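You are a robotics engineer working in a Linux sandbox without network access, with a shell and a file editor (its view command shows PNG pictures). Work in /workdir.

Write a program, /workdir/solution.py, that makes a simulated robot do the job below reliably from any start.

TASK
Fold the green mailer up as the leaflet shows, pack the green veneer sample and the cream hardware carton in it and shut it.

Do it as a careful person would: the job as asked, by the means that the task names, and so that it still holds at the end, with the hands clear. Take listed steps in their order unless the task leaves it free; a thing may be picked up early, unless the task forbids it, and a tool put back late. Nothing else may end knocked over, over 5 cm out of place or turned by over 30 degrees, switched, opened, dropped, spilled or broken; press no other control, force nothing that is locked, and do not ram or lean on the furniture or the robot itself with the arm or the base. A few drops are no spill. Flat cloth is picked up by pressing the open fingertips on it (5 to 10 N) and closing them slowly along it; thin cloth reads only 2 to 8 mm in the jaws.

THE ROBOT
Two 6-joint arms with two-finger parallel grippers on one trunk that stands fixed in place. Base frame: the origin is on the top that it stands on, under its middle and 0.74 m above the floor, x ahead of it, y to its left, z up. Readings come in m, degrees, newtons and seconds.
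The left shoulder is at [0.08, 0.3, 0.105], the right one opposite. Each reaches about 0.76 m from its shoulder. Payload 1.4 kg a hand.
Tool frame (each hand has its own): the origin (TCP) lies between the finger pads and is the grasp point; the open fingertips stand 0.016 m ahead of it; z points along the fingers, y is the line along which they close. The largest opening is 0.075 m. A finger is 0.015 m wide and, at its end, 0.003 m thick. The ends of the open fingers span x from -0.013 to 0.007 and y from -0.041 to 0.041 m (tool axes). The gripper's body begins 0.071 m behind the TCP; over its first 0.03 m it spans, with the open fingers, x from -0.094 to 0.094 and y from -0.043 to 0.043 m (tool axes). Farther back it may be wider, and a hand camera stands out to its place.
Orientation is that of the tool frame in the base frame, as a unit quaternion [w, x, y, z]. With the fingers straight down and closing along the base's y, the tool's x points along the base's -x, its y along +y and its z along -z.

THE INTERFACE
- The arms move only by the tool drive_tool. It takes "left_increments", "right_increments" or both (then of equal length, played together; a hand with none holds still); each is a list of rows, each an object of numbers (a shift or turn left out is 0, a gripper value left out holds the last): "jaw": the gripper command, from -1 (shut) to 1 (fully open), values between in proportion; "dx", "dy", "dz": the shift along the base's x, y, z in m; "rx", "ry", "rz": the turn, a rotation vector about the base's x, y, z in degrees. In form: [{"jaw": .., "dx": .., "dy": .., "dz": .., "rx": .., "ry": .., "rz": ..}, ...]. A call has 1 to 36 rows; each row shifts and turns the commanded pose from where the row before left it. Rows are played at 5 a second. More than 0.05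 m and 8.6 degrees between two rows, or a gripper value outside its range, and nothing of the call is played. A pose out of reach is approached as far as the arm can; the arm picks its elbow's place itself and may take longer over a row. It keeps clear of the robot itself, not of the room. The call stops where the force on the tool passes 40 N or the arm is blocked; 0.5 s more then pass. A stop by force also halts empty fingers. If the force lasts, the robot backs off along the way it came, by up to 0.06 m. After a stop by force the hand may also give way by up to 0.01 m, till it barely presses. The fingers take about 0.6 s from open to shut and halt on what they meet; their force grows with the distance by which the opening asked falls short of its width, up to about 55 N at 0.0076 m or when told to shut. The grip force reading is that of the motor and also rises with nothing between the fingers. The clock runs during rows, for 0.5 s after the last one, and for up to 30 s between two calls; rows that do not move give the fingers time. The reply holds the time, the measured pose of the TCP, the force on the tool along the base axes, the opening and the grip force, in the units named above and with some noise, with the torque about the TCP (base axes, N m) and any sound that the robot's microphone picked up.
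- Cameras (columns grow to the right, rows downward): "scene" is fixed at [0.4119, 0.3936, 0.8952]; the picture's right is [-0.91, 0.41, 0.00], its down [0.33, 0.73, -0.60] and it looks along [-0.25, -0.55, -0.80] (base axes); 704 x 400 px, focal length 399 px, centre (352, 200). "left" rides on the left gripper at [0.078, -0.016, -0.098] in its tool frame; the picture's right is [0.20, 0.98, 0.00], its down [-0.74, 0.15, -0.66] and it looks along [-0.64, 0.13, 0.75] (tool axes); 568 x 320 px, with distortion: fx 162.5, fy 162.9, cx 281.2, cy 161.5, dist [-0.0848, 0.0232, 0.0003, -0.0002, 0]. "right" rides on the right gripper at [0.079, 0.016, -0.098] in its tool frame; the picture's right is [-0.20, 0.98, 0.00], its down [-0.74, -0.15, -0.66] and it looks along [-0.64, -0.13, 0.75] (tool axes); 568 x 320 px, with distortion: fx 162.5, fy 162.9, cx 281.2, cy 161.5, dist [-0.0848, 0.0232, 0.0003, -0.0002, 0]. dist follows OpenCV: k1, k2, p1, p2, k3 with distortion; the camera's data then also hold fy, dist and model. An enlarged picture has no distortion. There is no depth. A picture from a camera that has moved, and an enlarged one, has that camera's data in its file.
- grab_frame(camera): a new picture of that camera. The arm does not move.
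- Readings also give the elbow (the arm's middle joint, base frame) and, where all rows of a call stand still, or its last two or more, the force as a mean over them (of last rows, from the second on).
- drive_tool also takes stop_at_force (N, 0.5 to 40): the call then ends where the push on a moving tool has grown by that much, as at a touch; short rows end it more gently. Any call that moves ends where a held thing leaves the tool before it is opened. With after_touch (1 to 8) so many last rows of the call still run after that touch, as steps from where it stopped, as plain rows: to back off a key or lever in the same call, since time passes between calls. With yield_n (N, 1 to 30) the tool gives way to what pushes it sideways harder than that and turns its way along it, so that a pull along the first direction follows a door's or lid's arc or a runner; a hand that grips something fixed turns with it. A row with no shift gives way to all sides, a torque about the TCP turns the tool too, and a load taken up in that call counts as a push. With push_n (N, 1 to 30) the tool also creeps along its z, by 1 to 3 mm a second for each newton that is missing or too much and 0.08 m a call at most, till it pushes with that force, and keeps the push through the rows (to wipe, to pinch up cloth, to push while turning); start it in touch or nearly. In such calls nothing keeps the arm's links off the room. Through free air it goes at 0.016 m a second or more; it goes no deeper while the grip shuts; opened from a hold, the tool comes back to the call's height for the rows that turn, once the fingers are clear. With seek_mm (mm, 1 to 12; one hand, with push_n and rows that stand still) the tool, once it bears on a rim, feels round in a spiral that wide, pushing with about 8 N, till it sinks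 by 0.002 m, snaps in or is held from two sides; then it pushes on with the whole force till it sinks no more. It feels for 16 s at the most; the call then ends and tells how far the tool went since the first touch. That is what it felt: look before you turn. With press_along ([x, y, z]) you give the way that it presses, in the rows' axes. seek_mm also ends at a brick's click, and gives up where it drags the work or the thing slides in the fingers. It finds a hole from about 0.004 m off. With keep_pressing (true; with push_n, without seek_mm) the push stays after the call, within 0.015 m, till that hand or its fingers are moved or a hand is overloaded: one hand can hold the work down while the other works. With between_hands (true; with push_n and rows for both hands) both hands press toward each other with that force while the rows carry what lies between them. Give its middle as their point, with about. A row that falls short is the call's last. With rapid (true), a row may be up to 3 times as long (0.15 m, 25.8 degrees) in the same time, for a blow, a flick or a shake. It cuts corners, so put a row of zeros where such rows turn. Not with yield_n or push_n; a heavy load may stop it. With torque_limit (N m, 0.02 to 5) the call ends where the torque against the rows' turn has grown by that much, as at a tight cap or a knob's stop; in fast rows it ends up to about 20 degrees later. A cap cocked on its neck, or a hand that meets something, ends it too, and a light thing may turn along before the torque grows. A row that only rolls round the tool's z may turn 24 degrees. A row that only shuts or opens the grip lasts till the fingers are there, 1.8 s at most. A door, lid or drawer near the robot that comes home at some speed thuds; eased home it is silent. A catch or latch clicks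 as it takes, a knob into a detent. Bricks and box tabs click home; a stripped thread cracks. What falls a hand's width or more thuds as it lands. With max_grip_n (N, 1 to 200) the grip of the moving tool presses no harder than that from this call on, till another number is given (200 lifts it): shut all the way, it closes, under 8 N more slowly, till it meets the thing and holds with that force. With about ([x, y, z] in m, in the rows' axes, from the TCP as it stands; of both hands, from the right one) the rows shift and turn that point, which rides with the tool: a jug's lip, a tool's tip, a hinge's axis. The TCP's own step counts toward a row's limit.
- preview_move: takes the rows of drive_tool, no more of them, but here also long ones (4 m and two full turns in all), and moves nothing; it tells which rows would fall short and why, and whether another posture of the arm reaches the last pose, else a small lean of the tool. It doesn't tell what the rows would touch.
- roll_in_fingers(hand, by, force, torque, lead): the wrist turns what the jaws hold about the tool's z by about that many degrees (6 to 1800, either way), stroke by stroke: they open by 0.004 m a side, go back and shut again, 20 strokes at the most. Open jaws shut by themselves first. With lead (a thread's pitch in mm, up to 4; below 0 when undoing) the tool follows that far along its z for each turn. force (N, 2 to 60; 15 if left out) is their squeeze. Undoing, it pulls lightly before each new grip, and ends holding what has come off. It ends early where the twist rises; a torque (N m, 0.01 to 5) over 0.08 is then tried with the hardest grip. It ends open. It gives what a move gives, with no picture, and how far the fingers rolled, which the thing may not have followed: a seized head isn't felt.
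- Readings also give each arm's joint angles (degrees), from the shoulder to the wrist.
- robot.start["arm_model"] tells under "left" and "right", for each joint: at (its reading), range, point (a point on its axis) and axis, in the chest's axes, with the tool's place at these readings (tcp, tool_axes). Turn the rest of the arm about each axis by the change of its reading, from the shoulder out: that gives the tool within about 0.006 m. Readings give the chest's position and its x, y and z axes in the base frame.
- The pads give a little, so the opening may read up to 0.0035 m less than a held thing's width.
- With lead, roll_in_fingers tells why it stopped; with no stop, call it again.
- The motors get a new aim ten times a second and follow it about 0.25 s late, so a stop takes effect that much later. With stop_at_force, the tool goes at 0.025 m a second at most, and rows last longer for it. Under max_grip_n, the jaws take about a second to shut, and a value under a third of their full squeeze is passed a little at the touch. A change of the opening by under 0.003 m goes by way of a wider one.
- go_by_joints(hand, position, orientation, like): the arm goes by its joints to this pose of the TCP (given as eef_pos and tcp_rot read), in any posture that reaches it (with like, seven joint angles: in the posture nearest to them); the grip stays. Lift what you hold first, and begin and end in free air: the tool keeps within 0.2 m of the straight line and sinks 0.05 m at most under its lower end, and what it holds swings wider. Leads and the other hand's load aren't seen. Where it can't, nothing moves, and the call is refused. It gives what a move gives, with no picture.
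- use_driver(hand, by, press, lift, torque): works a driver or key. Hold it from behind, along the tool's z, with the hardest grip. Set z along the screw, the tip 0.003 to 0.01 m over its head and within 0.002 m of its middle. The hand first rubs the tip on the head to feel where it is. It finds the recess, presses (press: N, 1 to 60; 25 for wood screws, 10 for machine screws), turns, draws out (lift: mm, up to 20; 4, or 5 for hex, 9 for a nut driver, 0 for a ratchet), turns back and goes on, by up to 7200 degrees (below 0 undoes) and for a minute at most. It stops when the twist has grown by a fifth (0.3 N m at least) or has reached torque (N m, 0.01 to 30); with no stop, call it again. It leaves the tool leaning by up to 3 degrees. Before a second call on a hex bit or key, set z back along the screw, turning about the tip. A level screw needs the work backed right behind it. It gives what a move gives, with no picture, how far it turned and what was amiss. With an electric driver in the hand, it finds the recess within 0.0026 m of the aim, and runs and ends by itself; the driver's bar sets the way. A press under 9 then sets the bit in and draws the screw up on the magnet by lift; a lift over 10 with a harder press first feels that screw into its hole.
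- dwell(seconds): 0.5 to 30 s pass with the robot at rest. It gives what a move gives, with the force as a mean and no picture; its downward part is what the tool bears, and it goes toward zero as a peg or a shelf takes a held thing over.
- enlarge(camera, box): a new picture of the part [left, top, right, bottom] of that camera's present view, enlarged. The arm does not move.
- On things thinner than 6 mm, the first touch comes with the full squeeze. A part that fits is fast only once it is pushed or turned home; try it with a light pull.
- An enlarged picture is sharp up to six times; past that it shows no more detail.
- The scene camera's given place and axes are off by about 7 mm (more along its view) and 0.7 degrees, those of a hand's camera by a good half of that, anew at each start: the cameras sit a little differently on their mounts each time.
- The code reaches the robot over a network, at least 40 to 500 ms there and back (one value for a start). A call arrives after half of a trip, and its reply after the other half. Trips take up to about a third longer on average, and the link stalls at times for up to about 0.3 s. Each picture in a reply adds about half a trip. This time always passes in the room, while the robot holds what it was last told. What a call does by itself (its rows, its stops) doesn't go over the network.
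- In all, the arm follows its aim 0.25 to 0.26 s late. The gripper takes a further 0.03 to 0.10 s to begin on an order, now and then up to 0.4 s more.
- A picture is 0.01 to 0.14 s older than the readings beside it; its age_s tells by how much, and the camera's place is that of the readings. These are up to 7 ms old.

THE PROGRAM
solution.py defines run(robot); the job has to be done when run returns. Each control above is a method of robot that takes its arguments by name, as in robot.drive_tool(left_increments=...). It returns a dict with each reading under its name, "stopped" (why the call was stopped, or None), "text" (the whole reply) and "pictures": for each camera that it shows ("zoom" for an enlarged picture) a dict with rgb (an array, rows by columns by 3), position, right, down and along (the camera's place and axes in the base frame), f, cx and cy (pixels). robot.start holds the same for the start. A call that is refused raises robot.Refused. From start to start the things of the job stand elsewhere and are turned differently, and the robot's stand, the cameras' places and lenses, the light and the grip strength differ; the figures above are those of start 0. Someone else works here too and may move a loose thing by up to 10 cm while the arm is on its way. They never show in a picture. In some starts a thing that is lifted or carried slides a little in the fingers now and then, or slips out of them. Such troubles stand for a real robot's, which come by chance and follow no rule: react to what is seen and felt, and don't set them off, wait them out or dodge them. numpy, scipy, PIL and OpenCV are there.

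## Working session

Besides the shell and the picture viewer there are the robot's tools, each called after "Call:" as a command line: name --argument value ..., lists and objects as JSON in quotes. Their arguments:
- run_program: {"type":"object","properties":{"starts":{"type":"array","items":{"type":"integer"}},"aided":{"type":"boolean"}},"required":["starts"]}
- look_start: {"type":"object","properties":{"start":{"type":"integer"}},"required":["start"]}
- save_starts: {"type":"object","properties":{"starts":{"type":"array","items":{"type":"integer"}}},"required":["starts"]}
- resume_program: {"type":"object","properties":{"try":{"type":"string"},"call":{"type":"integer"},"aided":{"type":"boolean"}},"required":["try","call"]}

Start 0 reads:
time: 0.0
left_eef_pos: [0.3985, 0.2968, 0.1178]
left_tcp_rot: [-0.01, 0.0, 1.0, -0.002]
left_contact_force: [0.8, 0.0, 0.4]
left_moment: [-0.01, 0.02, -0.01]
left_width: 0.075
left_grip_force: 0.1
left_joint angles: [0.4, 25.9, 0.0, 74.5, 80.7, 89.8, 0.4]
left_elbow: [0.1952, 0.2989, 0.342]
right_eef_pos: [0.3983, -0.2969, 0.1257]
right_tcp_rot: [-0.015, 0.0, 1.0, 0.002]
right_contact_force: [0.6, 0.2, -0.5]
right_moment: [-0.04, 0.02, 0.03]
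right_width: 0.075
right_grip_force: 0.1
right_joint angles: [0.4, 26.5, 0.0, 71.9, 83.2, 89.8, 0.4]
right_elbow: [0.198, -0.299, 0.341]
chest position: [0.0001, 0.0, 0.1049]
chest axes: [[1.0, 0.0, 0.0], [0.0, 1.0, 0.0], [0.0, 0.0, 1.0]]
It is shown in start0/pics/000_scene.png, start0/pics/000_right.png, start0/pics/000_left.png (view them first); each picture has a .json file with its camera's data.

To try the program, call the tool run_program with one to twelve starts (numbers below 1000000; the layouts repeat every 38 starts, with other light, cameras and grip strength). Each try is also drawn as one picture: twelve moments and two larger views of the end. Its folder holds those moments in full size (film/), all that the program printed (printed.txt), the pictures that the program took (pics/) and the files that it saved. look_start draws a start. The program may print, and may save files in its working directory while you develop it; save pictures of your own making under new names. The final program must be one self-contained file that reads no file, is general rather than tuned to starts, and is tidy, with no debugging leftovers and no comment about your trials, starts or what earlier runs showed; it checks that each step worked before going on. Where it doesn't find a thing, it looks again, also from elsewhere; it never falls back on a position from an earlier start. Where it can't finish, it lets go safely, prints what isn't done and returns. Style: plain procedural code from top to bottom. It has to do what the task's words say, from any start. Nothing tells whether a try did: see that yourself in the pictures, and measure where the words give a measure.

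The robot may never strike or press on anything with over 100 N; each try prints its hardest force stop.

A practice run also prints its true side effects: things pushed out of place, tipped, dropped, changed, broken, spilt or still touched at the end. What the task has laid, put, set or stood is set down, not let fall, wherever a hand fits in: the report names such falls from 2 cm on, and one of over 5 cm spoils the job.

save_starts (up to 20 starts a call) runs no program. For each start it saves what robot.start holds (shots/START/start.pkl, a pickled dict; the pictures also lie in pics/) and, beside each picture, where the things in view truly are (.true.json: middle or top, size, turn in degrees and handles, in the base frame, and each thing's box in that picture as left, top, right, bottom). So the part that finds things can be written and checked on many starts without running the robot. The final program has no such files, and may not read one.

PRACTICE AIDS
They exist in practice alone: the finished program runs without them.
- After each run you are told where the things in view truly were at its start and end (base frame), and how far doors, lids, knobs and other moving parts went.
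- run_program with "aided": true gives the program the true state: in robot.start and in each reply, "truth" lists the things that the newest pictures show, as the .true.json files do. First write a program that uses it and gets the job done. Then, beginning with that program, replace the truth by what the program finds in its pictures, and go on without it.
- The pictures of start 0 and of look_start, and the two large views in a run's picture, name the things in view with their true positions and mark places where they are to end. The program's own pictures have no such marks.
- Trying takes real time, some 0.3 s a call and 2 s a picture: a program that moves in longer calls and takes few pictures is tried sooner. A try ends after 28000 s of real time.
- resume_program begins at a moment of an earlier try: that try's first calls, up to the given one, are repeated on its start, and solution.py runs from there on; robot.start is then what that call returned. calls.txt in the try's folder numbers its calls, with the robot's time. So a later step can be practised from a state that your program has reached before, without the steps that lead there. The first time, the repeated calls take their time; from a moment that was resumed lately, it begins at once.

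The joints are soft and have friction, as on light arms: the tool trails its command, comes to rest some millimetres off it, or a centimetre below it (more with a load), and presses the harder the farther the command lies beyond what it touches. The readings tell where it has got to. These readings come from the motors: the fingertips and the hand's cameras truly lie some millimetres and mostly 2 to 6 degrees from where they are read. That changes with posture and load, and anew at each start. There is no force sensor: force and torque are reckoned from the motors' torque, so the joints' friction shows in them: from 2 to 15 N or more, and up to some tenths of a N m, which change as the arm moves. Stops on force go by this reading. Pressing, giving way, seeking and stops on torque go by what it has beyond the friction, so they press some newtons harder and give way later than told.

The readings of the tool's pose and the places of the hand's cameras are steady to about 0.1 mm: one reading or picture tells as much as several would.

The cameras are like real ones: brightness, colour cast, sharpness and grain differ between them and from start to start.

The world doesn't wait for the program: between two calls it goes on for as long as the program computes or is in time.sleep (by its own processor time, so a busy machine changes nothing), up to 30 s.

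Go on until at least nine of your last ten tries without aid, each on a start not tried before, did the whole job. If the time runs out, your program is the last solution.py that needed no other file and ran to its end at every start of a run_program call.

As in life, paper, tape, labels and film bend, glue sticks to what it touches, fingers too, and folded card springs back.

```bash
cd /workdir && ls -laR . | head -50 && for f in start0/pics/*.json; do echo $f; cat $f; echo; done; nproc; free -g; python3 -c "import cv2, scipy, numpy; print(cv2.__version__, scipy.__version__, numpy.__version__)"
```

```text
.:
total 16
drwxr-xr-x  4 agent agent 4096 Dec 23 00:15 .
drwxr-xr-x 22 root  root  4096 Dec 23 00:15 ..
drwxr-xr-x  2 agent agent 4096 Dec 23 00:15 pics
drwxr-xr-x  3 agent agent 4096 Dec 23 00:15 start0

./pics:
total 8
drwxr-xr-x 2 agent agent 4096 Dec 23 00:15 .
drwxr-xr-x 4 agent agent 4096 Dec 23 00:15 ..

./start0:
total 12
drwxr-xr-x 3 agent agent 4096 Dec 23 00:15 .
drwxr-xr-x 4 agent agent 4096 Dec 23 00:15 ..
drwxr-xr-x 2 agent agent 4096 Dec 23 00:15 pics

./start0/pics:
total 892
drwxr-xr-x 2 agent agent   4096 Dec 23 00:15 .
drwxr-xr-x 3 agent agent   4096 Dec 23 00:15 ..
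-rw-r--r-- 1 agent agent    275 Jan  1  1970 000_left.json
-rw-r--r-- 1 agent agent 269354 Jan  1  1970 000_left.png
-rw-r--r-- 1 agent agent    278 Jan  1  1970 000_right.json
-rw-r--r-- 1 agent agent 215275 Jan  1  1970 000_right.png
-rw-r--r-- 1 agent agent    196 Jan  1  1970 000_scene.json
-rw-r--r-- 1 agent agent 404840 Jan  1  1970 000_scene.png
start0/pics/000_left.json
{"position": [0.322, 0.2815, 0.2168], "right": [-0.2043, 0.979, -0.0004], "down": [0.7512, 0.157, 0.6411], "along": [0.6276, 0.1306, -0.7675], "f": 162.5, "cx": 281.2, "cy": 161.5, "fy": 162.9, "dist": [-0.0848, 0.0232, 0.0003, -0.0002, 0], "model": "radial", "age_s": 0.015}
start0/pics/000_right.json
{"position": [0.3219, -0.2807, 0.2266], "right": [0.2027, 0.9792, -0.0021], "down": [0.7571, -0.1554, 0.6345], "along": [0.621, -0.1303, -0.7729], "f": 162.5, "cx": 281.2, "cy": 161.5, "fy": 162.9, "dist": [-0.0848, 0.0232, 0.0003, -0.0002, 0], "model": "radial", "age_s": 0.02}
start0/pics/000_scene.json
{"position": [0.4119, 0.3936, 0.8952], "right": [-0.9103, 0.4139, 0.0], "down": [0.3315, 0.7292, -0.5987], "along": [-0.2478, -0.545, -0.801], "f": 399.2, "cx": 352.0, "cy": 200.0, "age_s": 0.055}
2
               total        used        free      shared  buff/cache   available
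Mem:               3           0           3           0           0           3
Swap:              0           0           0
4.12.0 1.16.1 2.3.5
```

View /workdir/start0/pics/000_scene.png

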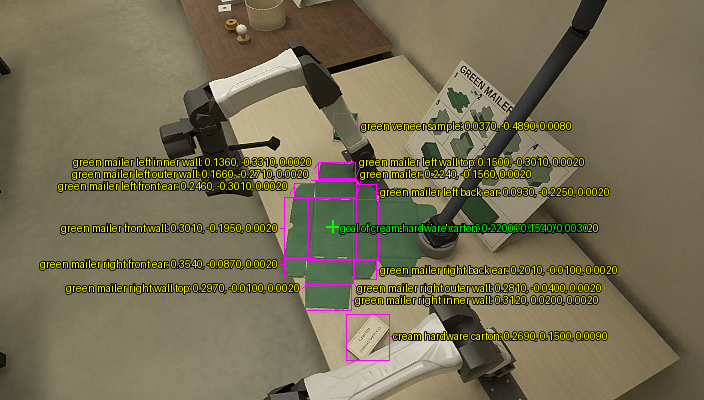

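View /workdir/start0/pics/000_right.png

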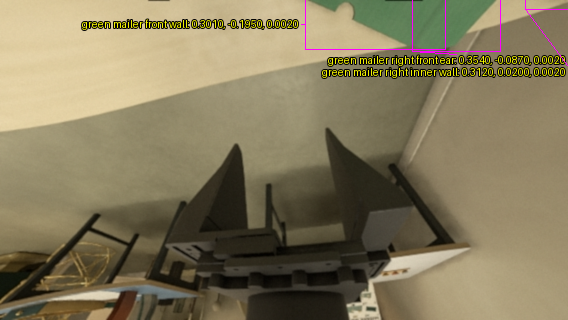

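View /workdir/start0/pics/000_left.png

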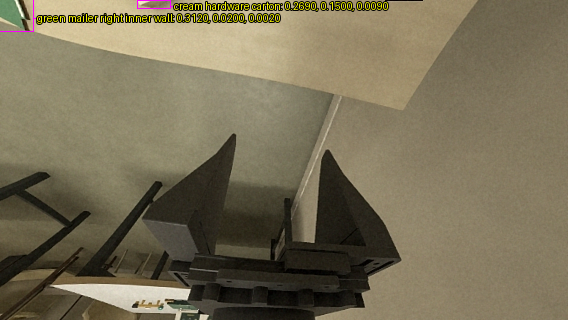

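Call:
save_starts --starts '[0,1,2,3,4,5,6,7,8,9,10,11,12,13,14,15,16,17,18,19]'

```text
shots/0: start.pkl, pics/000_scene.true.json, pics/000_right.true.json, pics/000_left.true.json
shots/1: start.pkl, pics/000_scene.true.json, pics/000_right.true.json, pics/000_left.true.json
shots/2: start.pkl, pics/000_scene.true.json, pics/000_right.true.json, pics/000_left.true.json
shots/3: start.pkl, pics/000_scene.true.json, pics/000_right.true.json, pics/000_left.true.json
shots/4: start.pkl, pics/000_scene.true.json, pics/000_right.true.json, pics/000_left.true.json
shots/5: start.pkl, pics/000_scene.true.json, pics/000_right.true.json, pics/000_left.true.json
shots/6: start.pkl, pics/000_scene.true.json, pics/000_right.true.json, pics/000_left.true.json
shots/7: start.pkl, pics/000_scene.true.json, pics/000_right.true.json, pics/000_left.true.json
shots/8: start.pkl, pics/000_scene.true.json, pics/000_right.true.json, pics/000_left.true.json
shots/9: start.pkl, pics/000_scene.true.json, pics/000_right.true.json, pics/000_left.true.json
shots/10: start.pkl, pics/000_scene.true.json, pics/000_right.true.json, pics/000_left.true.json
shots/11: start.pkl, pics/000_scene.true.json, pics/000_right.true.json, pics/000_left.true.json
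shots/12: start.pkl, pics/000_scene.true.json, pics/000_right.true.json, pics/000_left.true.json
shots/13: start.pkl, pics/000_scene.true.json, pics/000_right.true.json, pics/000_left.true.json
shots/14: start.pkl, pics/000_scene.true.json, pics/000_right.true.json, pics/000_left.true.json
shots/15: start.pkl, pics/000_scene.true.json, pics/000_right.true.json, pics/000_left.true.json
shots/16: start.pkl, pics/000_scene.true.json, pics/000_right.true.json, pics/000_left.true.json
shots/17: start.pkl, pics/000_scene.true.json, pics/000_right.true.json, pics/000_left.true.json
shots/18: start.pkl, pics/000_scene.true.json, pics/000_right.true.json, pics/000_left.true.json
shots/19: start.pkl, pics/000_scene.true.json, pics/000_right.true.json, pics/000_left.true.json
```

```bash
cd /workdir && ls -R shots/0; cat shots/0/pics/000_scene.true.json; echo; python3 -c "
import pickle, pprint
d=pickle.load(open('shots/0/start.pkl','rb'))
for k,v in d.items():
    if k=='pictures':
        for c,p in v.items(): print(c,{a:(b if a!='rgb' else b.shape) for a,b in p.items()})
    else: print(k); pprint.pprint(v,width=160)
"
```

```text
shots/0:
pics
start.pkl

shots/0/pics:
000_left.json
000_left.png
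000_left.true.json
000_right.json
000_right.png
000_right.true.json
000_scene.json
000_scene.png
000_scene.true.json
{"time_s": 0.0, "things": [{"name": "green mailer", "centre": [0.224, -0.156, 0.002], "size": [0.196, 0.113, 0.003], "yaw": 63.0, "tilt": 0, "foot_top_z": [0.0, 0.003], "box": [308, 197, 356, 260]}, {"name": "green veneer sample", "centre": [0.037, -0.489, 0.008], "size": [0.12, 0.052, 0.016], "yaw": 52.0, "tilt": 0, "foot_top_z": [0.0, 0.016], "box": [333, 113, 357, 141]}, {"name": "green mailer inside", "top": [0.22, -0.154, 0.003], "size": [0.152, 0.086], "yaw": 63.0}, {"name": "cream hardware carton", "centre": [0.269, 0.15, 0.009], "size": [0.095, 0.048, 0.017], "yaw": -154.0, "tilt": 0, "foot_top_z": [0.0, 0.017], "box": [346, 314, 389, 360]}, {"name": "green mailer front wall", "centre": [0.301, -0.195, 0.002], "moves": "turns", "axis": [-0.45, -0.89, 0.0], "pivot": [0.274, -0.181, 0.002], "now": 0.0, "shut_open": [90.0, 0.0], "box": [284, 197, 315, 258]}, {"name": "green mailer left front ear", "centre": [0.246, -0.301, 0.002], "handles": [[0.234, -0.317, 0.002]], "moves": "turns", "axis": [-0.89, 0.45, 0.0], "pivot": [0.259, -0.28, 0.002], "now": -0.0, "shut_open": [90.0, 0.0], "box": [294, 183, 315, 198]}, {"name": "green mailer right front ear", "centre": [0.354, -0.087, 0.002], "handles": [[0.359, -0.068, 0.002]], "moves": "turns", "axis": [0.89, -0.45, 0.0], "pivot": [0.345, -0.11, 0.002], "now": -0.0, "shut_open": [90.0, 0.0], "box": [284, 257, 307, 277]}, {"name": "green mailer left outer wall", "centre": [0.166, -0.271, 0.002], "moves": "turns", "axis": [-0.89, 0.45, 0.0], "pivot": [0.179, -0.244, 0.002], "now": -0.0, "shut_open": [90.0, 0.0], "box": [315, 180, 356, 198]}, {"name": "green mailer left wall top", "centre": [0.15, -0.301, 0.002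], "moves": "turns", "axis": [-0.89, 0.45, 0.0], "pivot": [0.152, -0.298, 0.002], "now": 0.0, "shut_open": [90.0, 0.0], "box": [318, 178, 355, 181]}, {"name": "green mailer left inner wall", "centre": [0.136, -0.331, 0.002], "handles": [[0.126, -0.351, 0.002]], "moves": "turns", "axis": [-0.89, 0.45, 0.0], "pivot": [0.149, -0.304, 0.002], "now": 0.0, "shut_open": [90.0, 0.0], "box": [318, 162, 355, 179]}, {"name": "green mailer right outer wall", "centre": [0.281, -0.04, 0.002], "moves": "turns", "axis": [0.89, -0.45, 0.0], "pivot": [0.268, -0.068, 0.002], "now": -0.0, "shut_open": [90.0, 0.0], "box": [305, 259, 353, 283]}, {"name": "green mailer right inner wall", "centre": [0.312, 0.02, 0.002], "handles": [[0.321, 0.039, 0.002]], "moves": "turns", "axis": [0.89, -0.45, 0.0], "pivot": [0.298, -0.007, 0.002], "now": 0.0, "shut_open": [90.0, 0.0], "box": [305, 284, 351, 310]}, {"name": "green mailer right wall top", "centre": [0.297, -0.01, 0.002], "moves": "turns", "axis": [0.89, -0.45, 0.0], "pivot": [0.295, -0.013, 0.002], "now": 0.0, "shut_open": [90.0, 0.0], "box": [306, 281, 351, 285]}, {"name": "green mailer back wall", "centre": [0.146, -0.117, 0.002], "moves": "turns", "axis": [0.45, 0.89, 0.0], "pivot": [0.173, -0.13, 0.002], "now": -0.0, "shut_open": [90.0, 0.0], "box": [353, 199, 378, 260]}, {"name": "green mailer left back ear", "centre": [0.093, -0.225, 0.002], "handles": [[0.088, -0.244, 0.002]], "moves": "turns", "axis": [-0.89, 0.45, 0.0], "pivot": [0.103, -0.201, 0.002], "now": 0.0, "shut_open": [90.0, 0.0], "box": [356, 184, 376, 199]}, {"name": "green mailer right back ear", "centre": [0.201, -0.01, 0.002], "handles": [[0.213, 0.005, 0.002]], "moves": "turns", "axis": [0.89, -0.45, 0.0], "pivot": [0.188, -0.032, 0.002], "now": 0.0, "shut_open": [90.0,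 0.0], "box": [354, 259, 376, 279]}]}
stopped
None
text
('time: 0.0\n'
 'left_eef_pos: [0.3985, 0.2968, 0.1178]\n'
 'left_tcp_rot: [-0.01, 0.0, 1.0, -0.002]\n'
 'left_contact_force: [0.8, 0.0, 0.4]\n'
 'left_moment: [-0.01, 0.02, -0.01]\n'
 'left_width: 0.075\n'
 'left_grip_force: 0.1\n'
 'left_joint angles: [0.4, 25.9, 0.0, 74.5, 80.7, 89.8, 0.4]\n'
 'left_elbow: [0.1952, 0.2989, 0.342]\n'
 'right_eef_pos: [0.3983, -0.2969, 0.1257]\n'
 'right_tcp_rot: [-0.015, 0.0, 1.0, 0.002]\n'
 'right_contact_force: [0.6, 0.2, -0.5]\n'
 'right_moment: [-0.04, 0.02, 0.03]\n'
 'right_width: 0.075\n'
 'right_grip_force: 0.1\n'
 'right_joint angles: [0.4, 26.5, 0.0, 71.9, 83.2, 89.8, 0.4]\n'
 'right_elbow: [0.198, -0.299, 0.341]\n'
 'chest position: [0.0001, 0.0, 0.1049]\n'
 'chest axes: [[1.0, 0.0, 0.0], [0.0, 1.0, 0.0], [0.0, 0.0, 1.0]]')
time
0.0
left_eef_pos
[0.3985, 0.2968, 0.1178]
left_tcp_rot
[-0.01, 0.0, 1.0, -0.002]
left_contact_force
[0.8, 0.0, 0.4]
left_moment
[-0.01, 0.02, -0.01]
left_width
0.075
left_grip_force
0.1
left_joint angles
[0.4, 25.9, 0.0, 74.5, 80.7, 89.8, 0.4]
left_elbow
[0.1952, 0.2989, 0.342]
right_eef_pos
[0.3983, -0.2969, 0.1257]
right_tcp_rot
[-0.015, 0.0, 1.0, 0.002]
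right_contact_force
[0.6, 0.2, -0.5]
right_moment
[-0.04, 0.02, 0.03]
right_width
0.075
right_grip_force
0.1
right_joint angles
[0.4, 26.5, 0.0, 71.9, 83.2, 89.8, 0.4]
right_elbow
[0.198, -0.299, 0.341]
chest position
[0.0001, 0.0, 0.1049]
chest axes
[[1.0, 0.0, 0.0], [0.0, 1.0, 0.0], [0.0, 0.0, 1.0]]
scene {'position': array([0.4119, 0.3936, 0.8952]), 'right': array([-0.9103,  0.4139,  0.    ]), 'down': array([ 0.3315,  0.7292, -0.5987]), 'along': array([-0.2478, -0.545 , -0.801 ]), 'f': 399.2, 'cx': 352.0, 'cy': 200.0, 'age_s': 0.055, 'rgb': (400, 704, 3)}
right {'position': array([ 0.3219, -0.2807,  0.2266]), 'right': array([ 0.2027,  0.9792, -0.0021]), 'down': array([ 0.7571, -0.1554,  0.6345]), 'along': array([ 0.621 , -0.1303, -0.7729]), 'f': 162.5, 'cx': 281.2, 'cy': 161.5, 'fy': 162.9, 'dist': array([-0.0848,  0.0232,  0.0003, -0.0002,  0.    ]), 'model': 'radial', 'age_s': 0.02, 'rgb': (320, 568, 3)}
left {'position': array([0.322 , 0.2815, 0.2168]), 'right': array([-2.043e-01,  9.790e-01, -4.000e-04]), 'down': array([0.7512, 0.157 , 0.6411]), 'along': array([ 0.6276,  0.1306, -0.7675]), 'f': 162.5, 'cx': 281.2, 'cy': 161.5, 'fy': 162.9, 'dist': array([-0.0848,  0.0232,  0.0003, -0.0002,  0.    ]), 'model': 'radial', 'age_s': 0.015, 'rgb': (320, 568, 3)}
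arm_model
{'left': {'at': [0.39, 25.92, 0.0, 74.5, 80.73, 89.76, 0.4],
          'axis': [[0.0, 0.0, -1.0],
                   [0.0068, 1.0, 0.0],
                   [0.0, 0.0, 0.0],
                   [0.0068, 1.0, 0.0],
                   [0.0068, 1.0, 0.0],
                   [0.9998, -0.0068, -0.0199],
                   [0.0199, 0.0041, 0.9998]],
          'point': [[0.06, 0.3, -0.0409],
                    [0.08, 0.2998, 0.0],
                    [0.08, 0.2998, 0.0],
                    [0.1954, 0.299, 0.2375],
                    [0.4472, 0.2973, 0.2522],
                    [0.4852, 0.2971, 0.1775],
                    [0.445, 0.2972, 0.1429]],
          'range': [[-148.0, 173.0], [-88.0, 118.0], [0.0, 0.0], [2.0, 175.0], [-88.0, 88.0], [2.0, 178.0], [-118.0, 118.0]],
          'slides': [False, False, False, False, False, False, False],
          'tcp': [0.3984, 0.2967, 0.0128],
          'tool_axes': [[-0.9998, -0.0001, 0.0199], [-0.0002, 1.0, -0.0041], [-0.0199, -0.0041, -0.9998]]},
 'right': {'at': [0.37, 26.53, 0.0, 71.94, 83.18, 89.75, 0.42],
           'axis': [[0.0, 0.0, 1.0],
                    [-0.0065, 1.0, 0.0],
                    [0.0, 0.0, 0.0],
                    [-0.0065, 1.0, 0.0],
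                    [-0.0065, 1.0, 0.0],
                    [-0.9996, -0.0065, 0.0288],
                    [-0.0289, 0.0042, -0.9996]],
           'point': [[0.06, -0.3, -0.0409],
                     [0.08, -0.2998, 0.0],
                     [0.08, -0.2998, 0.0],
                     [0.1979, -0.2991, 0.2362],
                     [0.4491, -0.2975, 0.2595],
                     [0.4864, -0.2972, 0.1844],
                     [0.4459, -0.2973, 0.1503]],
           'range': [[-148.0, 173.0], [-88.0, 118.0], [0.0, 0.0], [2.0, 175.0], [-88.0, 88.0], [2.0, 178.0], [-118.0, 118.0]],
           'slides': [False, False, False, False, False, False, False],
           'tcp': [0.3982, -0.2968, 0.0206],
           'tool_axes': [[-0.9996, 0.0008, 0.0289], [0.001, 1.0, 0.0041], [-0.0289, 0.0042, -0.9996]]}}
```

```bash
cd /workdir && mkdir -p tmp && python3 -c "
from PIL import Image
for k in range(0,20,6):
    ims=[Image.open(f'shots/{i}/pics/000_scene.png') for i in range(k,min(k+6,20))]
    W=Image.new('RGB',(1408,1200))
    for j,im in enumerate(ims): W.paste(im,((j%2)*704,(j//2)*400))
    W.save(f'tmp/m{k}.png')
"
python3 -c "
import json
for i in range(20):
    t=json.load(open(f'shots/{i}/pics/000_scene.true.json'))['things']
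    c=json.load(open(f'shots/{i}/pics/000_scene.json'))
    print(i,c['position'],c['along'],c['f'])
    for x in t:
        if 'size' in x: print('   ',x['name'],x.get('centre',x.get('top')),x['size'],x['yaw'])
    print('    ',[x['name'][13:] for x in t if 'size' not in x and not any(s in x['name'] for s in ['wall','ear'])])
"
```

```text
0 [0.4119, 0.3936, 0.8952] [-0.2478, -0.545, -0.801] 399.2
    green mailer [0.224, -0.156, 0.002] [0.196, 0.113, 0.003] 63.0
    green veneer sample [0.037, -0.489, 0.008] [0.12, 0.052, 0.016] 52.0
    green mailer inside [0.22, -0.154, 0.003] [0.152, 0.086] 63.0
    cream hardware carton [0.269, 0.15, 0.009] [0.095, 0.048, 0.017] -154.0
     []
1 [0.6605, 0.357, 0.7973] [-0.5525, -0.4892, -0.6748] 549.5
    green mailer [0.195, -0.099, 0.002] [0.196, 0.113, 0.003] 83.0
    green veneer sample [0.081, -0.494, 0.008] [0.12, 0.052, 0.016] 94.0
    green mailer inside [0.191, -0.098, 0.003] [0.152, 0.086] 83.0
    cream hardware carton [0.093, 0.128, 0.009] [0.095, 0.048, 0.017] 59.0
     []
2 [0.617, -0.3197, 0.8901] [-0.3493, 0.5108, -0.7855] 400.3
    green mailer [0.264, 0.195, 0.002] [0.196, 0.113, 0.003] 115.0
    green veneer sample [0.274, -0.167, 0.008] [0.12, 0.052, 0.016] -130.0
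    green mailer inside [0.261, 0.193, 0.003] [0.152, 0.086] 115.0
    cream hardware carton [0.192, 0.609, 0.009] [0.095, 0.048, 0.017] -129.0
     []
3 [-0.7788, 0.0419, 1.4529] [0.6146, -0.1839, -0.7671] 549.5
    green mailer [0.244, -0.379, 0.002] [0.196, 0.113, 0.003] -10.0
    green veneer sample [0.132, 0.093, 0.008] [0.12, 0.052, 0.016] -126.0
    green mailer inside [0.245, -0.375, 0.003] [0.152, 0.086] -10.0
    cream hardware carton [0.575, -0.309, 0.009] [0.095, 0.048, 0.017] -67.0
    leaflet [0.492, -0.003, 0.133] [0.42, 0.193, 0.265] -45.0
     []
4 [0.7935, -1.0086, 1.0961] [-0.4457, 0.5396, -0.7143] 549.5
    green mailer [0.228, -0.221, 0.002] [0.196, 0.113, 0.003] 127.0
    green veneer sample [0.059, -0.673, 0.008] [0.12, 0.052, 0.016] 70.0
    green mailer inside [0.225, -0.224, 0.003] [0.152, 0.086] 127.0
    cream hardware carton [0.199, 0.119, 0.009] [0.095, 0.048, 0.017] 112.0
     ['left lid wing', 'lid']
5 [0.7552, 0.3962, 0.7016] [-0.5447, -0.6074, -0.5782] 549.5
    green mailer [0.226, -0.077, 0.002] [0.196, 0.113, 0.003] 98.0
    green veneer sample [0.245, -0.503, 0.008] [0.12, 0.052, 0.016] -52.0
    green mailer inside [0.222, -0.078, 0.003] [0.152, 0.086] 98.0
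    cream hardware carton [0.066, 0.125, 0.009] [0.095, 0.048, 0.017] -150.0
     ['left lid wing']
6 [0.4395, -0.8621, 0.768] [-0.1966, 0.6956, -0.691] 433.7
    green mailer [0.275, -0.36, 0.002] [0.196, 0.113, 0.003] -12.0
    green veneer sample [0.165, 0.16, 0.008] [0.12, 0.052, 0.016] -63.0
    green mailer inside [0.276, -0.356, 0.003] [0.152, 0.086] -12.0
    cream hardware carton [0.555, -0.418, 0.009] [0.095, 0.048, 0.017] 20.0
     ['tuck flap']
7 [-0.5357, 0.1532, 1.1251] [0.5393, -0.2324, -0.8094] 549.5
    green mailer [0.165, -0.179, 0.002] [0.196, 0.113, 0.003] -14.0
    green veneer sample [0.0, 0.168, 0.008] [0.12, 0.052, 0.016] -25.0
    green mailer inside [0.166, -0.175, 0.003] [0.152, 0.086] -14.0
    cream hardware carton [0.455, -0.31, 0.009] [0.095, 0.048, 0.017] 107.0
    leaflet [0.522, -0.041, 0.133] [0.42, 0.193, 0.265] -49.0
     ['tuck flap', 'right lid wing', 'lid', 'left lid wing']
8 [0.6917, -1.1663, 0.9256] [-0.4047, 0.6858, -0.6049] 549.5
    green mailer [0.231, -0.314, 0.002] [0.196, 0.113, 0.003] 92.0
    green veneer sample [0.041, -0.616, 0.008] [0.12, 0.052, 0.016] -70.0
    green mailer inside [0.227, -0.314, 0.003] [0.152, 0.086] 92.0
    cream hardware carton [0.122, 0.172, 0.009] [0.095, 0.048, 0.017] -130.0
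     []
9 [0.4907, 0.4251, 0.8533] [-0.303, -0.627, -0.7177] 456.2
    green mailer [0.23, -0.164, 0.002] [0.196, 0.113, 0.003] -157.0
    green veneer sample [0.022, -0.559, 0.008] [0.12, 0.052, 0.016] 25.0
    green mailer inside [0.232, -0.168, 0.003] [0.152, 0.086] -157.0
    cream hardware carton [0.233, 0.091, 0.009] [0.095, 0.048, 0.017] 161.0
     ['left lid wing', 'lid', 'tuck flap', 'right lid wing']
10 [0.547, -0.9604, 1.1432] [-0.258, 0.5654, -0.7834] 549.5
    green mailer [0.251, -0.143, 0.002] [0.196, 0.113, 0.003] 79.0
    green veneer sample [0.121, -0.561, 0.008] [0.12, 0.052, 0.016] -66.0
    green mailer inside [0.247, -0.142, 0.003] [0.152, 0.086] 79.0
    cream hardware carton [0.072, 0.109, 0.009] [0.095, 0.048, 0.017] 37.0
     ['left lid wing', 'lid']
11 [0.4162, -0.8532, 0.8874] [-0.1599, 0.6369, -0.7542] 484.3
    green mailer [0.249, -0.355, 0.002] [0.196, 0.113, 0.003] -47.0
    green veneer sample [0.239, 0.107, 0.008] [0.12, 0.052, 0.016] 3.0
    green mailer inside [0.252, -0.353, 0.003] [0.152, 0.086] -47.0
    cream hardware carton [0.571, -0.411, 0.009] [0.095, 0.048, 0.017] 75.0
     ['right lid wing', 'left lid wing']
12 [0.4585, -1.0212, 0.8421] [-0.0561, 0.6766, -0.7342] 431.7
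    green mailer [0.296, -0.371, 0.002] [0.196, 0.113, 0.003] -30.0
    green veneer sample [0.148, 0.008, 0.008] [0.12, 0.052, 0.016] 57.0
    green mailer inside [0.298, -0.368, 0.003] [0.152, 0.086] -30.0
    cream hardware carton [0.579, -0.592, 0.009] [0.095, 0.048, 0.017] 75.0
    leaflet [0.448, 0.032, 0.133] [0.42, 0.193, 0.265] -39.0
     []
13 [0.4982, -0.9984, 0.7104] [-0.3754, 0.6839, -0.6256] 448.2
    green mailer [0.232, -0.247, 0.002] [0.196, 0.113, 0.003] 100.0
    green veneer sample [0.052, -0.66, 0.008] [0.12, 0.052, 0.016] 60.0
    green mailer inside [0.228, -0.247, 0.003] [0.152, 0.086] 100.0
    cream hardware carton [0.09, 0.098, 0.009] [0.095, 0.048, 0.017] 122.0
     []
14 [-0.5337, 1.0145, 1.3806] [0.3786, -0.5606, -0.7365] 549.5
    green mailer [0.178, -0.039, 0.002] [0.196, 0.113, 0.003] 23.0
    green veneer sample [0.149, 0.438, 0.008] [0.12, 0.052, 0.016] 139.0
    green mailer inside [0.176, -0.035, 0.003] [0.152, 0.086] 23.0
    cream hardware carton [0.173, -0.382, 0.009] [0.095, 0.048, 0.017] 143.0
    leaflet [0.519, 0.05, 0.133] [0.42, 0.193, 0.265] -90.0
     ['tuck flap', 'right lid wing', 'lid']
15 [-1.6197, -0.0855, 1.2047] [0.8639, -0.0349, -0.5024] 549.5
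    green mailer [0.238, -0.322, 0.002] [0.196, 0.113, 0.003] -41.0
    green veneer sample [0.117, -0.025, 0.008] [0.12, 0.052, 0.016] 31.0
    cream hardware carton [0.532, -0.378, 0.009] [0.095, 0.048, 0.017] 154.0
     ['right lid wing', 'lid', 'tuck flap', 'left lid wing']
16 [0.7327, 0.4504, 0.6324] [-0.5817, -0.6511, -0.4876] 549.5
    green mailer [0.222, -0.151, 0.002] [0.196, 0.113, 0.003] 102.0
    green veneer sample [0.04, -0.478, 0.008] [0.12, 0.052, 0.016] 167.0
    green mailer inside [0.218, -0.152, 0.003] [0.152, 0.086] 102.0
    cream hardware carton [0.016, 0.163, 0.009] [0.095, 0.048, 0.017] -76.0
     ['left lid wing']
17 [0.7071, -0.4967, 0.8307] [-0.3938, 0.6355, -0.6641] 463.9
    green mailer [0.301, 0.198, 0.002] [0.196, 0.113, 0.003] 56.0
    green veneer sample [0.368, -0.073, 0.008] [0.12, 0.052, 0.016] 56.0
    green mailer inside [0.298, 0.2, 0.003] [0.152, 0.086] 56.0
    cream hardware carton [0.021, 0.551, 0.009] [0.095, 0.048, 0.017] -160.0
     ['right lid wing', 'lid']
18 [0.3465, 0.3974, 0.9126] [-0.1873, -0.5908, -0.7848] 480.0
    green mailer [0.223, -0.175, 0.002] [0.196, 0.113, 0.003] 94.0
    green veneer sample [0.074, -0.481, 0.008] [0.12, 0.052, 0.016] 42.0
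    green mailer inside [0.219, -0.175, 0.003] [0.152, 0.086] 94.0
    cream hardware carton [0.038, 0.133, 0.009] [0.095, 0.048, 0.017] -153.0
     ['left lid wing']
19 [0.5151, 0.7122, 0.8042] [-0.4036, -0.5851, -0.7034] 523.3
    green mailer [0.196, 0.212, 0.002] [0.196, 0.113, 0.003] 97.0
    green veneer sample [0.142, -0.175, 0.008] [0.12, 0.052, 0.016] -59.0
    green mailer inside [0.192, 0.212, 0.003] [0.152, 0.086] 97.0
    cream hardware carton [0.019, 0.497, 0.009] [0.095, 0.048, 0.017] 141.0
     []
```

View /workdir/tmp/m0.png

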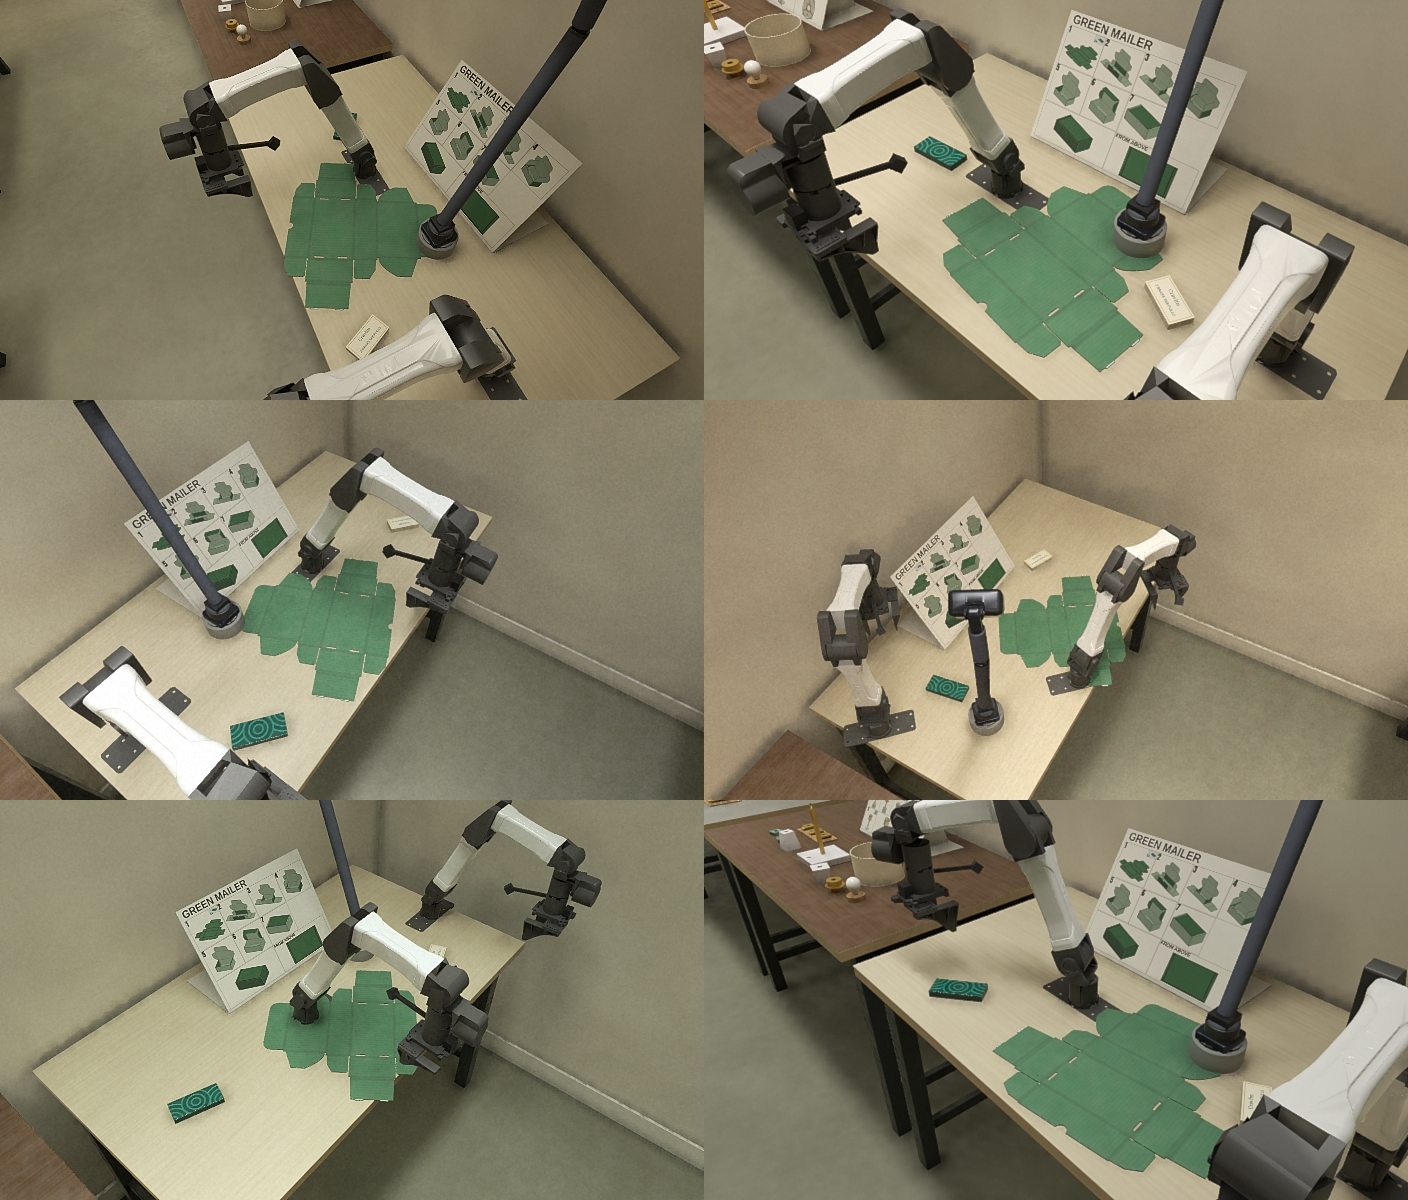

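View /workdir/tmp/m6.png

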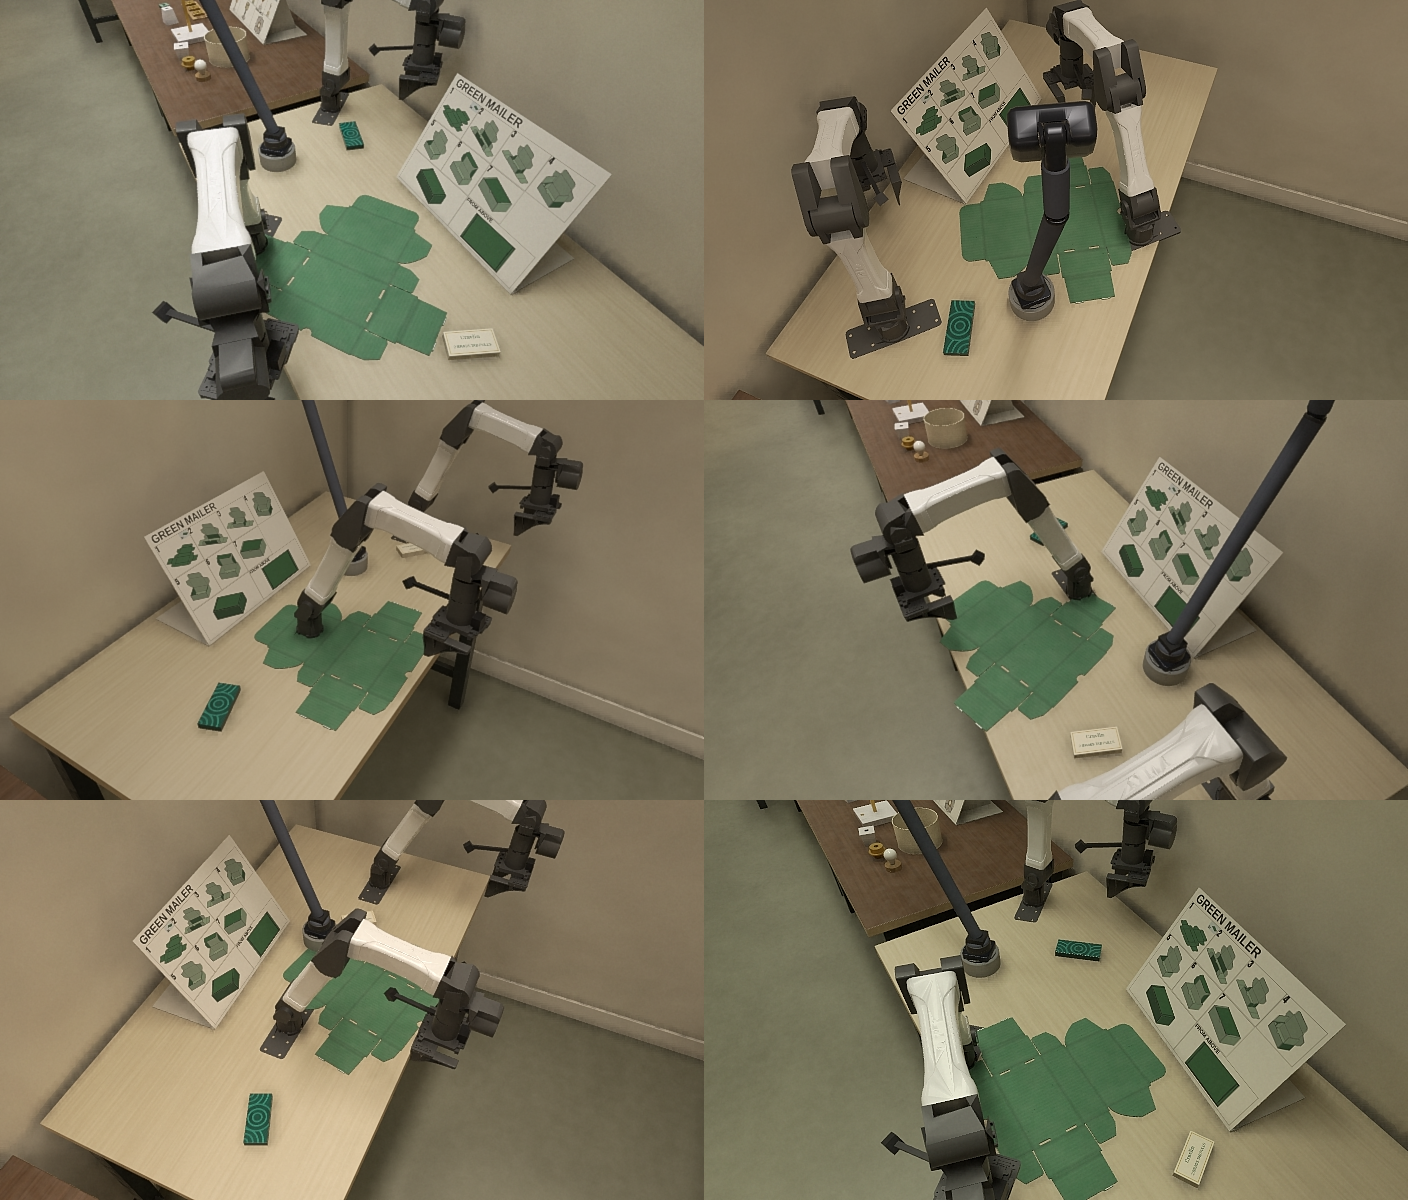

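View /workdir/tmp/m12.png

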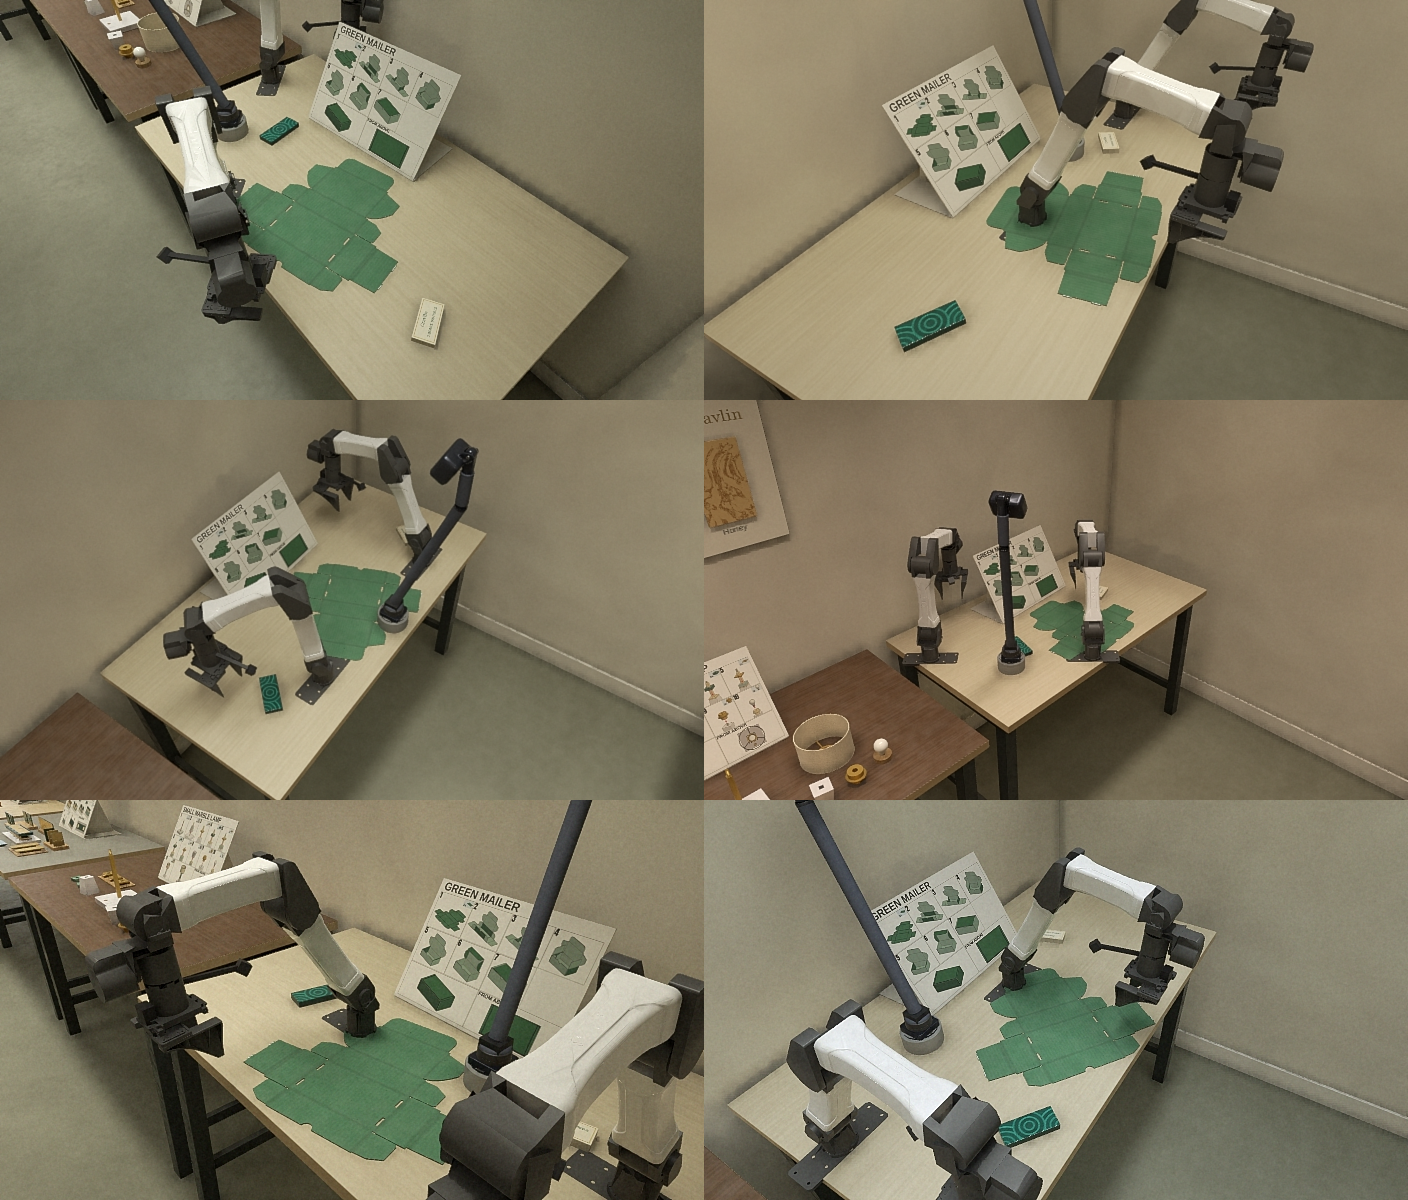

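Call:
save_starts --starts '[20,21,22,23,24,25,26,27,28,29,30,31,32,33,34,35,36,37,38,39]'

```text
shots/20: start.pkl, pics/000_scene.true.json, pics/000_right.true.json, pics/000_left.true.json
shots/21: start.pkl, pics/000_scene.true.json, pics/000_right.true.json, pics/000_left.true.json
shots/22: start.pkl, pics/000_scene.true.json, pics/000_right.true.json, pics/000_left.true.json
shots/23: start.pkl, pics/000_scene.true.json, pics/000_right.true.json, pics/000_left.true.json
shots/24: start.pkl, pics/000_scene.true.json, pics/000_right.true.json, pics/000_left.true.json
shots/25: start.pkl, pics/000_scene.true.json, pics/000_right.true.json, pics/000_left.true.json
shots/26: start.pkl, pics/000_scene.true.json, pics/000_right.true.json, pics/000_left.true.json
shots/27: start.pkl, pics/000_scene.true.json, pics/000_right.true.json, pics/000_left.true.json
shots/28: start.pkl, pics/000_scene.true.json, pics/000_right.true.json, pics/000_left.true.json
shots/29: start.pkl, pics/000_scene.true.json, pics/000_right.true.json, pics/000_left.true.json
shots/30: start.pkl, pics/000_scene.true.json, pics/000_right.true.json, pics/000_left.true.json
shots/31: start.pkl, pics/000_scene.true.json, pics/000_right.true.json, pics/000_left.true.json
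shots/32: start.pkl, pics/000_scene.true.json, pics/000_right.true.json, pics/000_left.true.json
shots/33: start.pkl, pics/000_scene.true.json, pics/000_right.true.json, pics/000_left.true.json
shots/34: start.pkl, pics/000_scene.true.json, pics/000_right.true.json, pics/000_left.true.json
shots/35: start.pkl, pics/000_scene.true.json, pics/000_right.true.json, pics/000_left.true.json
shots/36: start.pkl, pics/000_scene.true.json, pics/000_right.true.json, pics/000_left.true.json
shots/37: start.pkl, pics/000_scene.true.json, pics/000_right.true.json, pics/000_left.true.json
shots/38: start.pkl, pics/000_scene.true.json, pics/000_right.true.json, pics/000_left.true.json
shots/39: start.pkl, pics/000_scene.true.json, pics/000_right.true.json, pics/000_left.true.json
```

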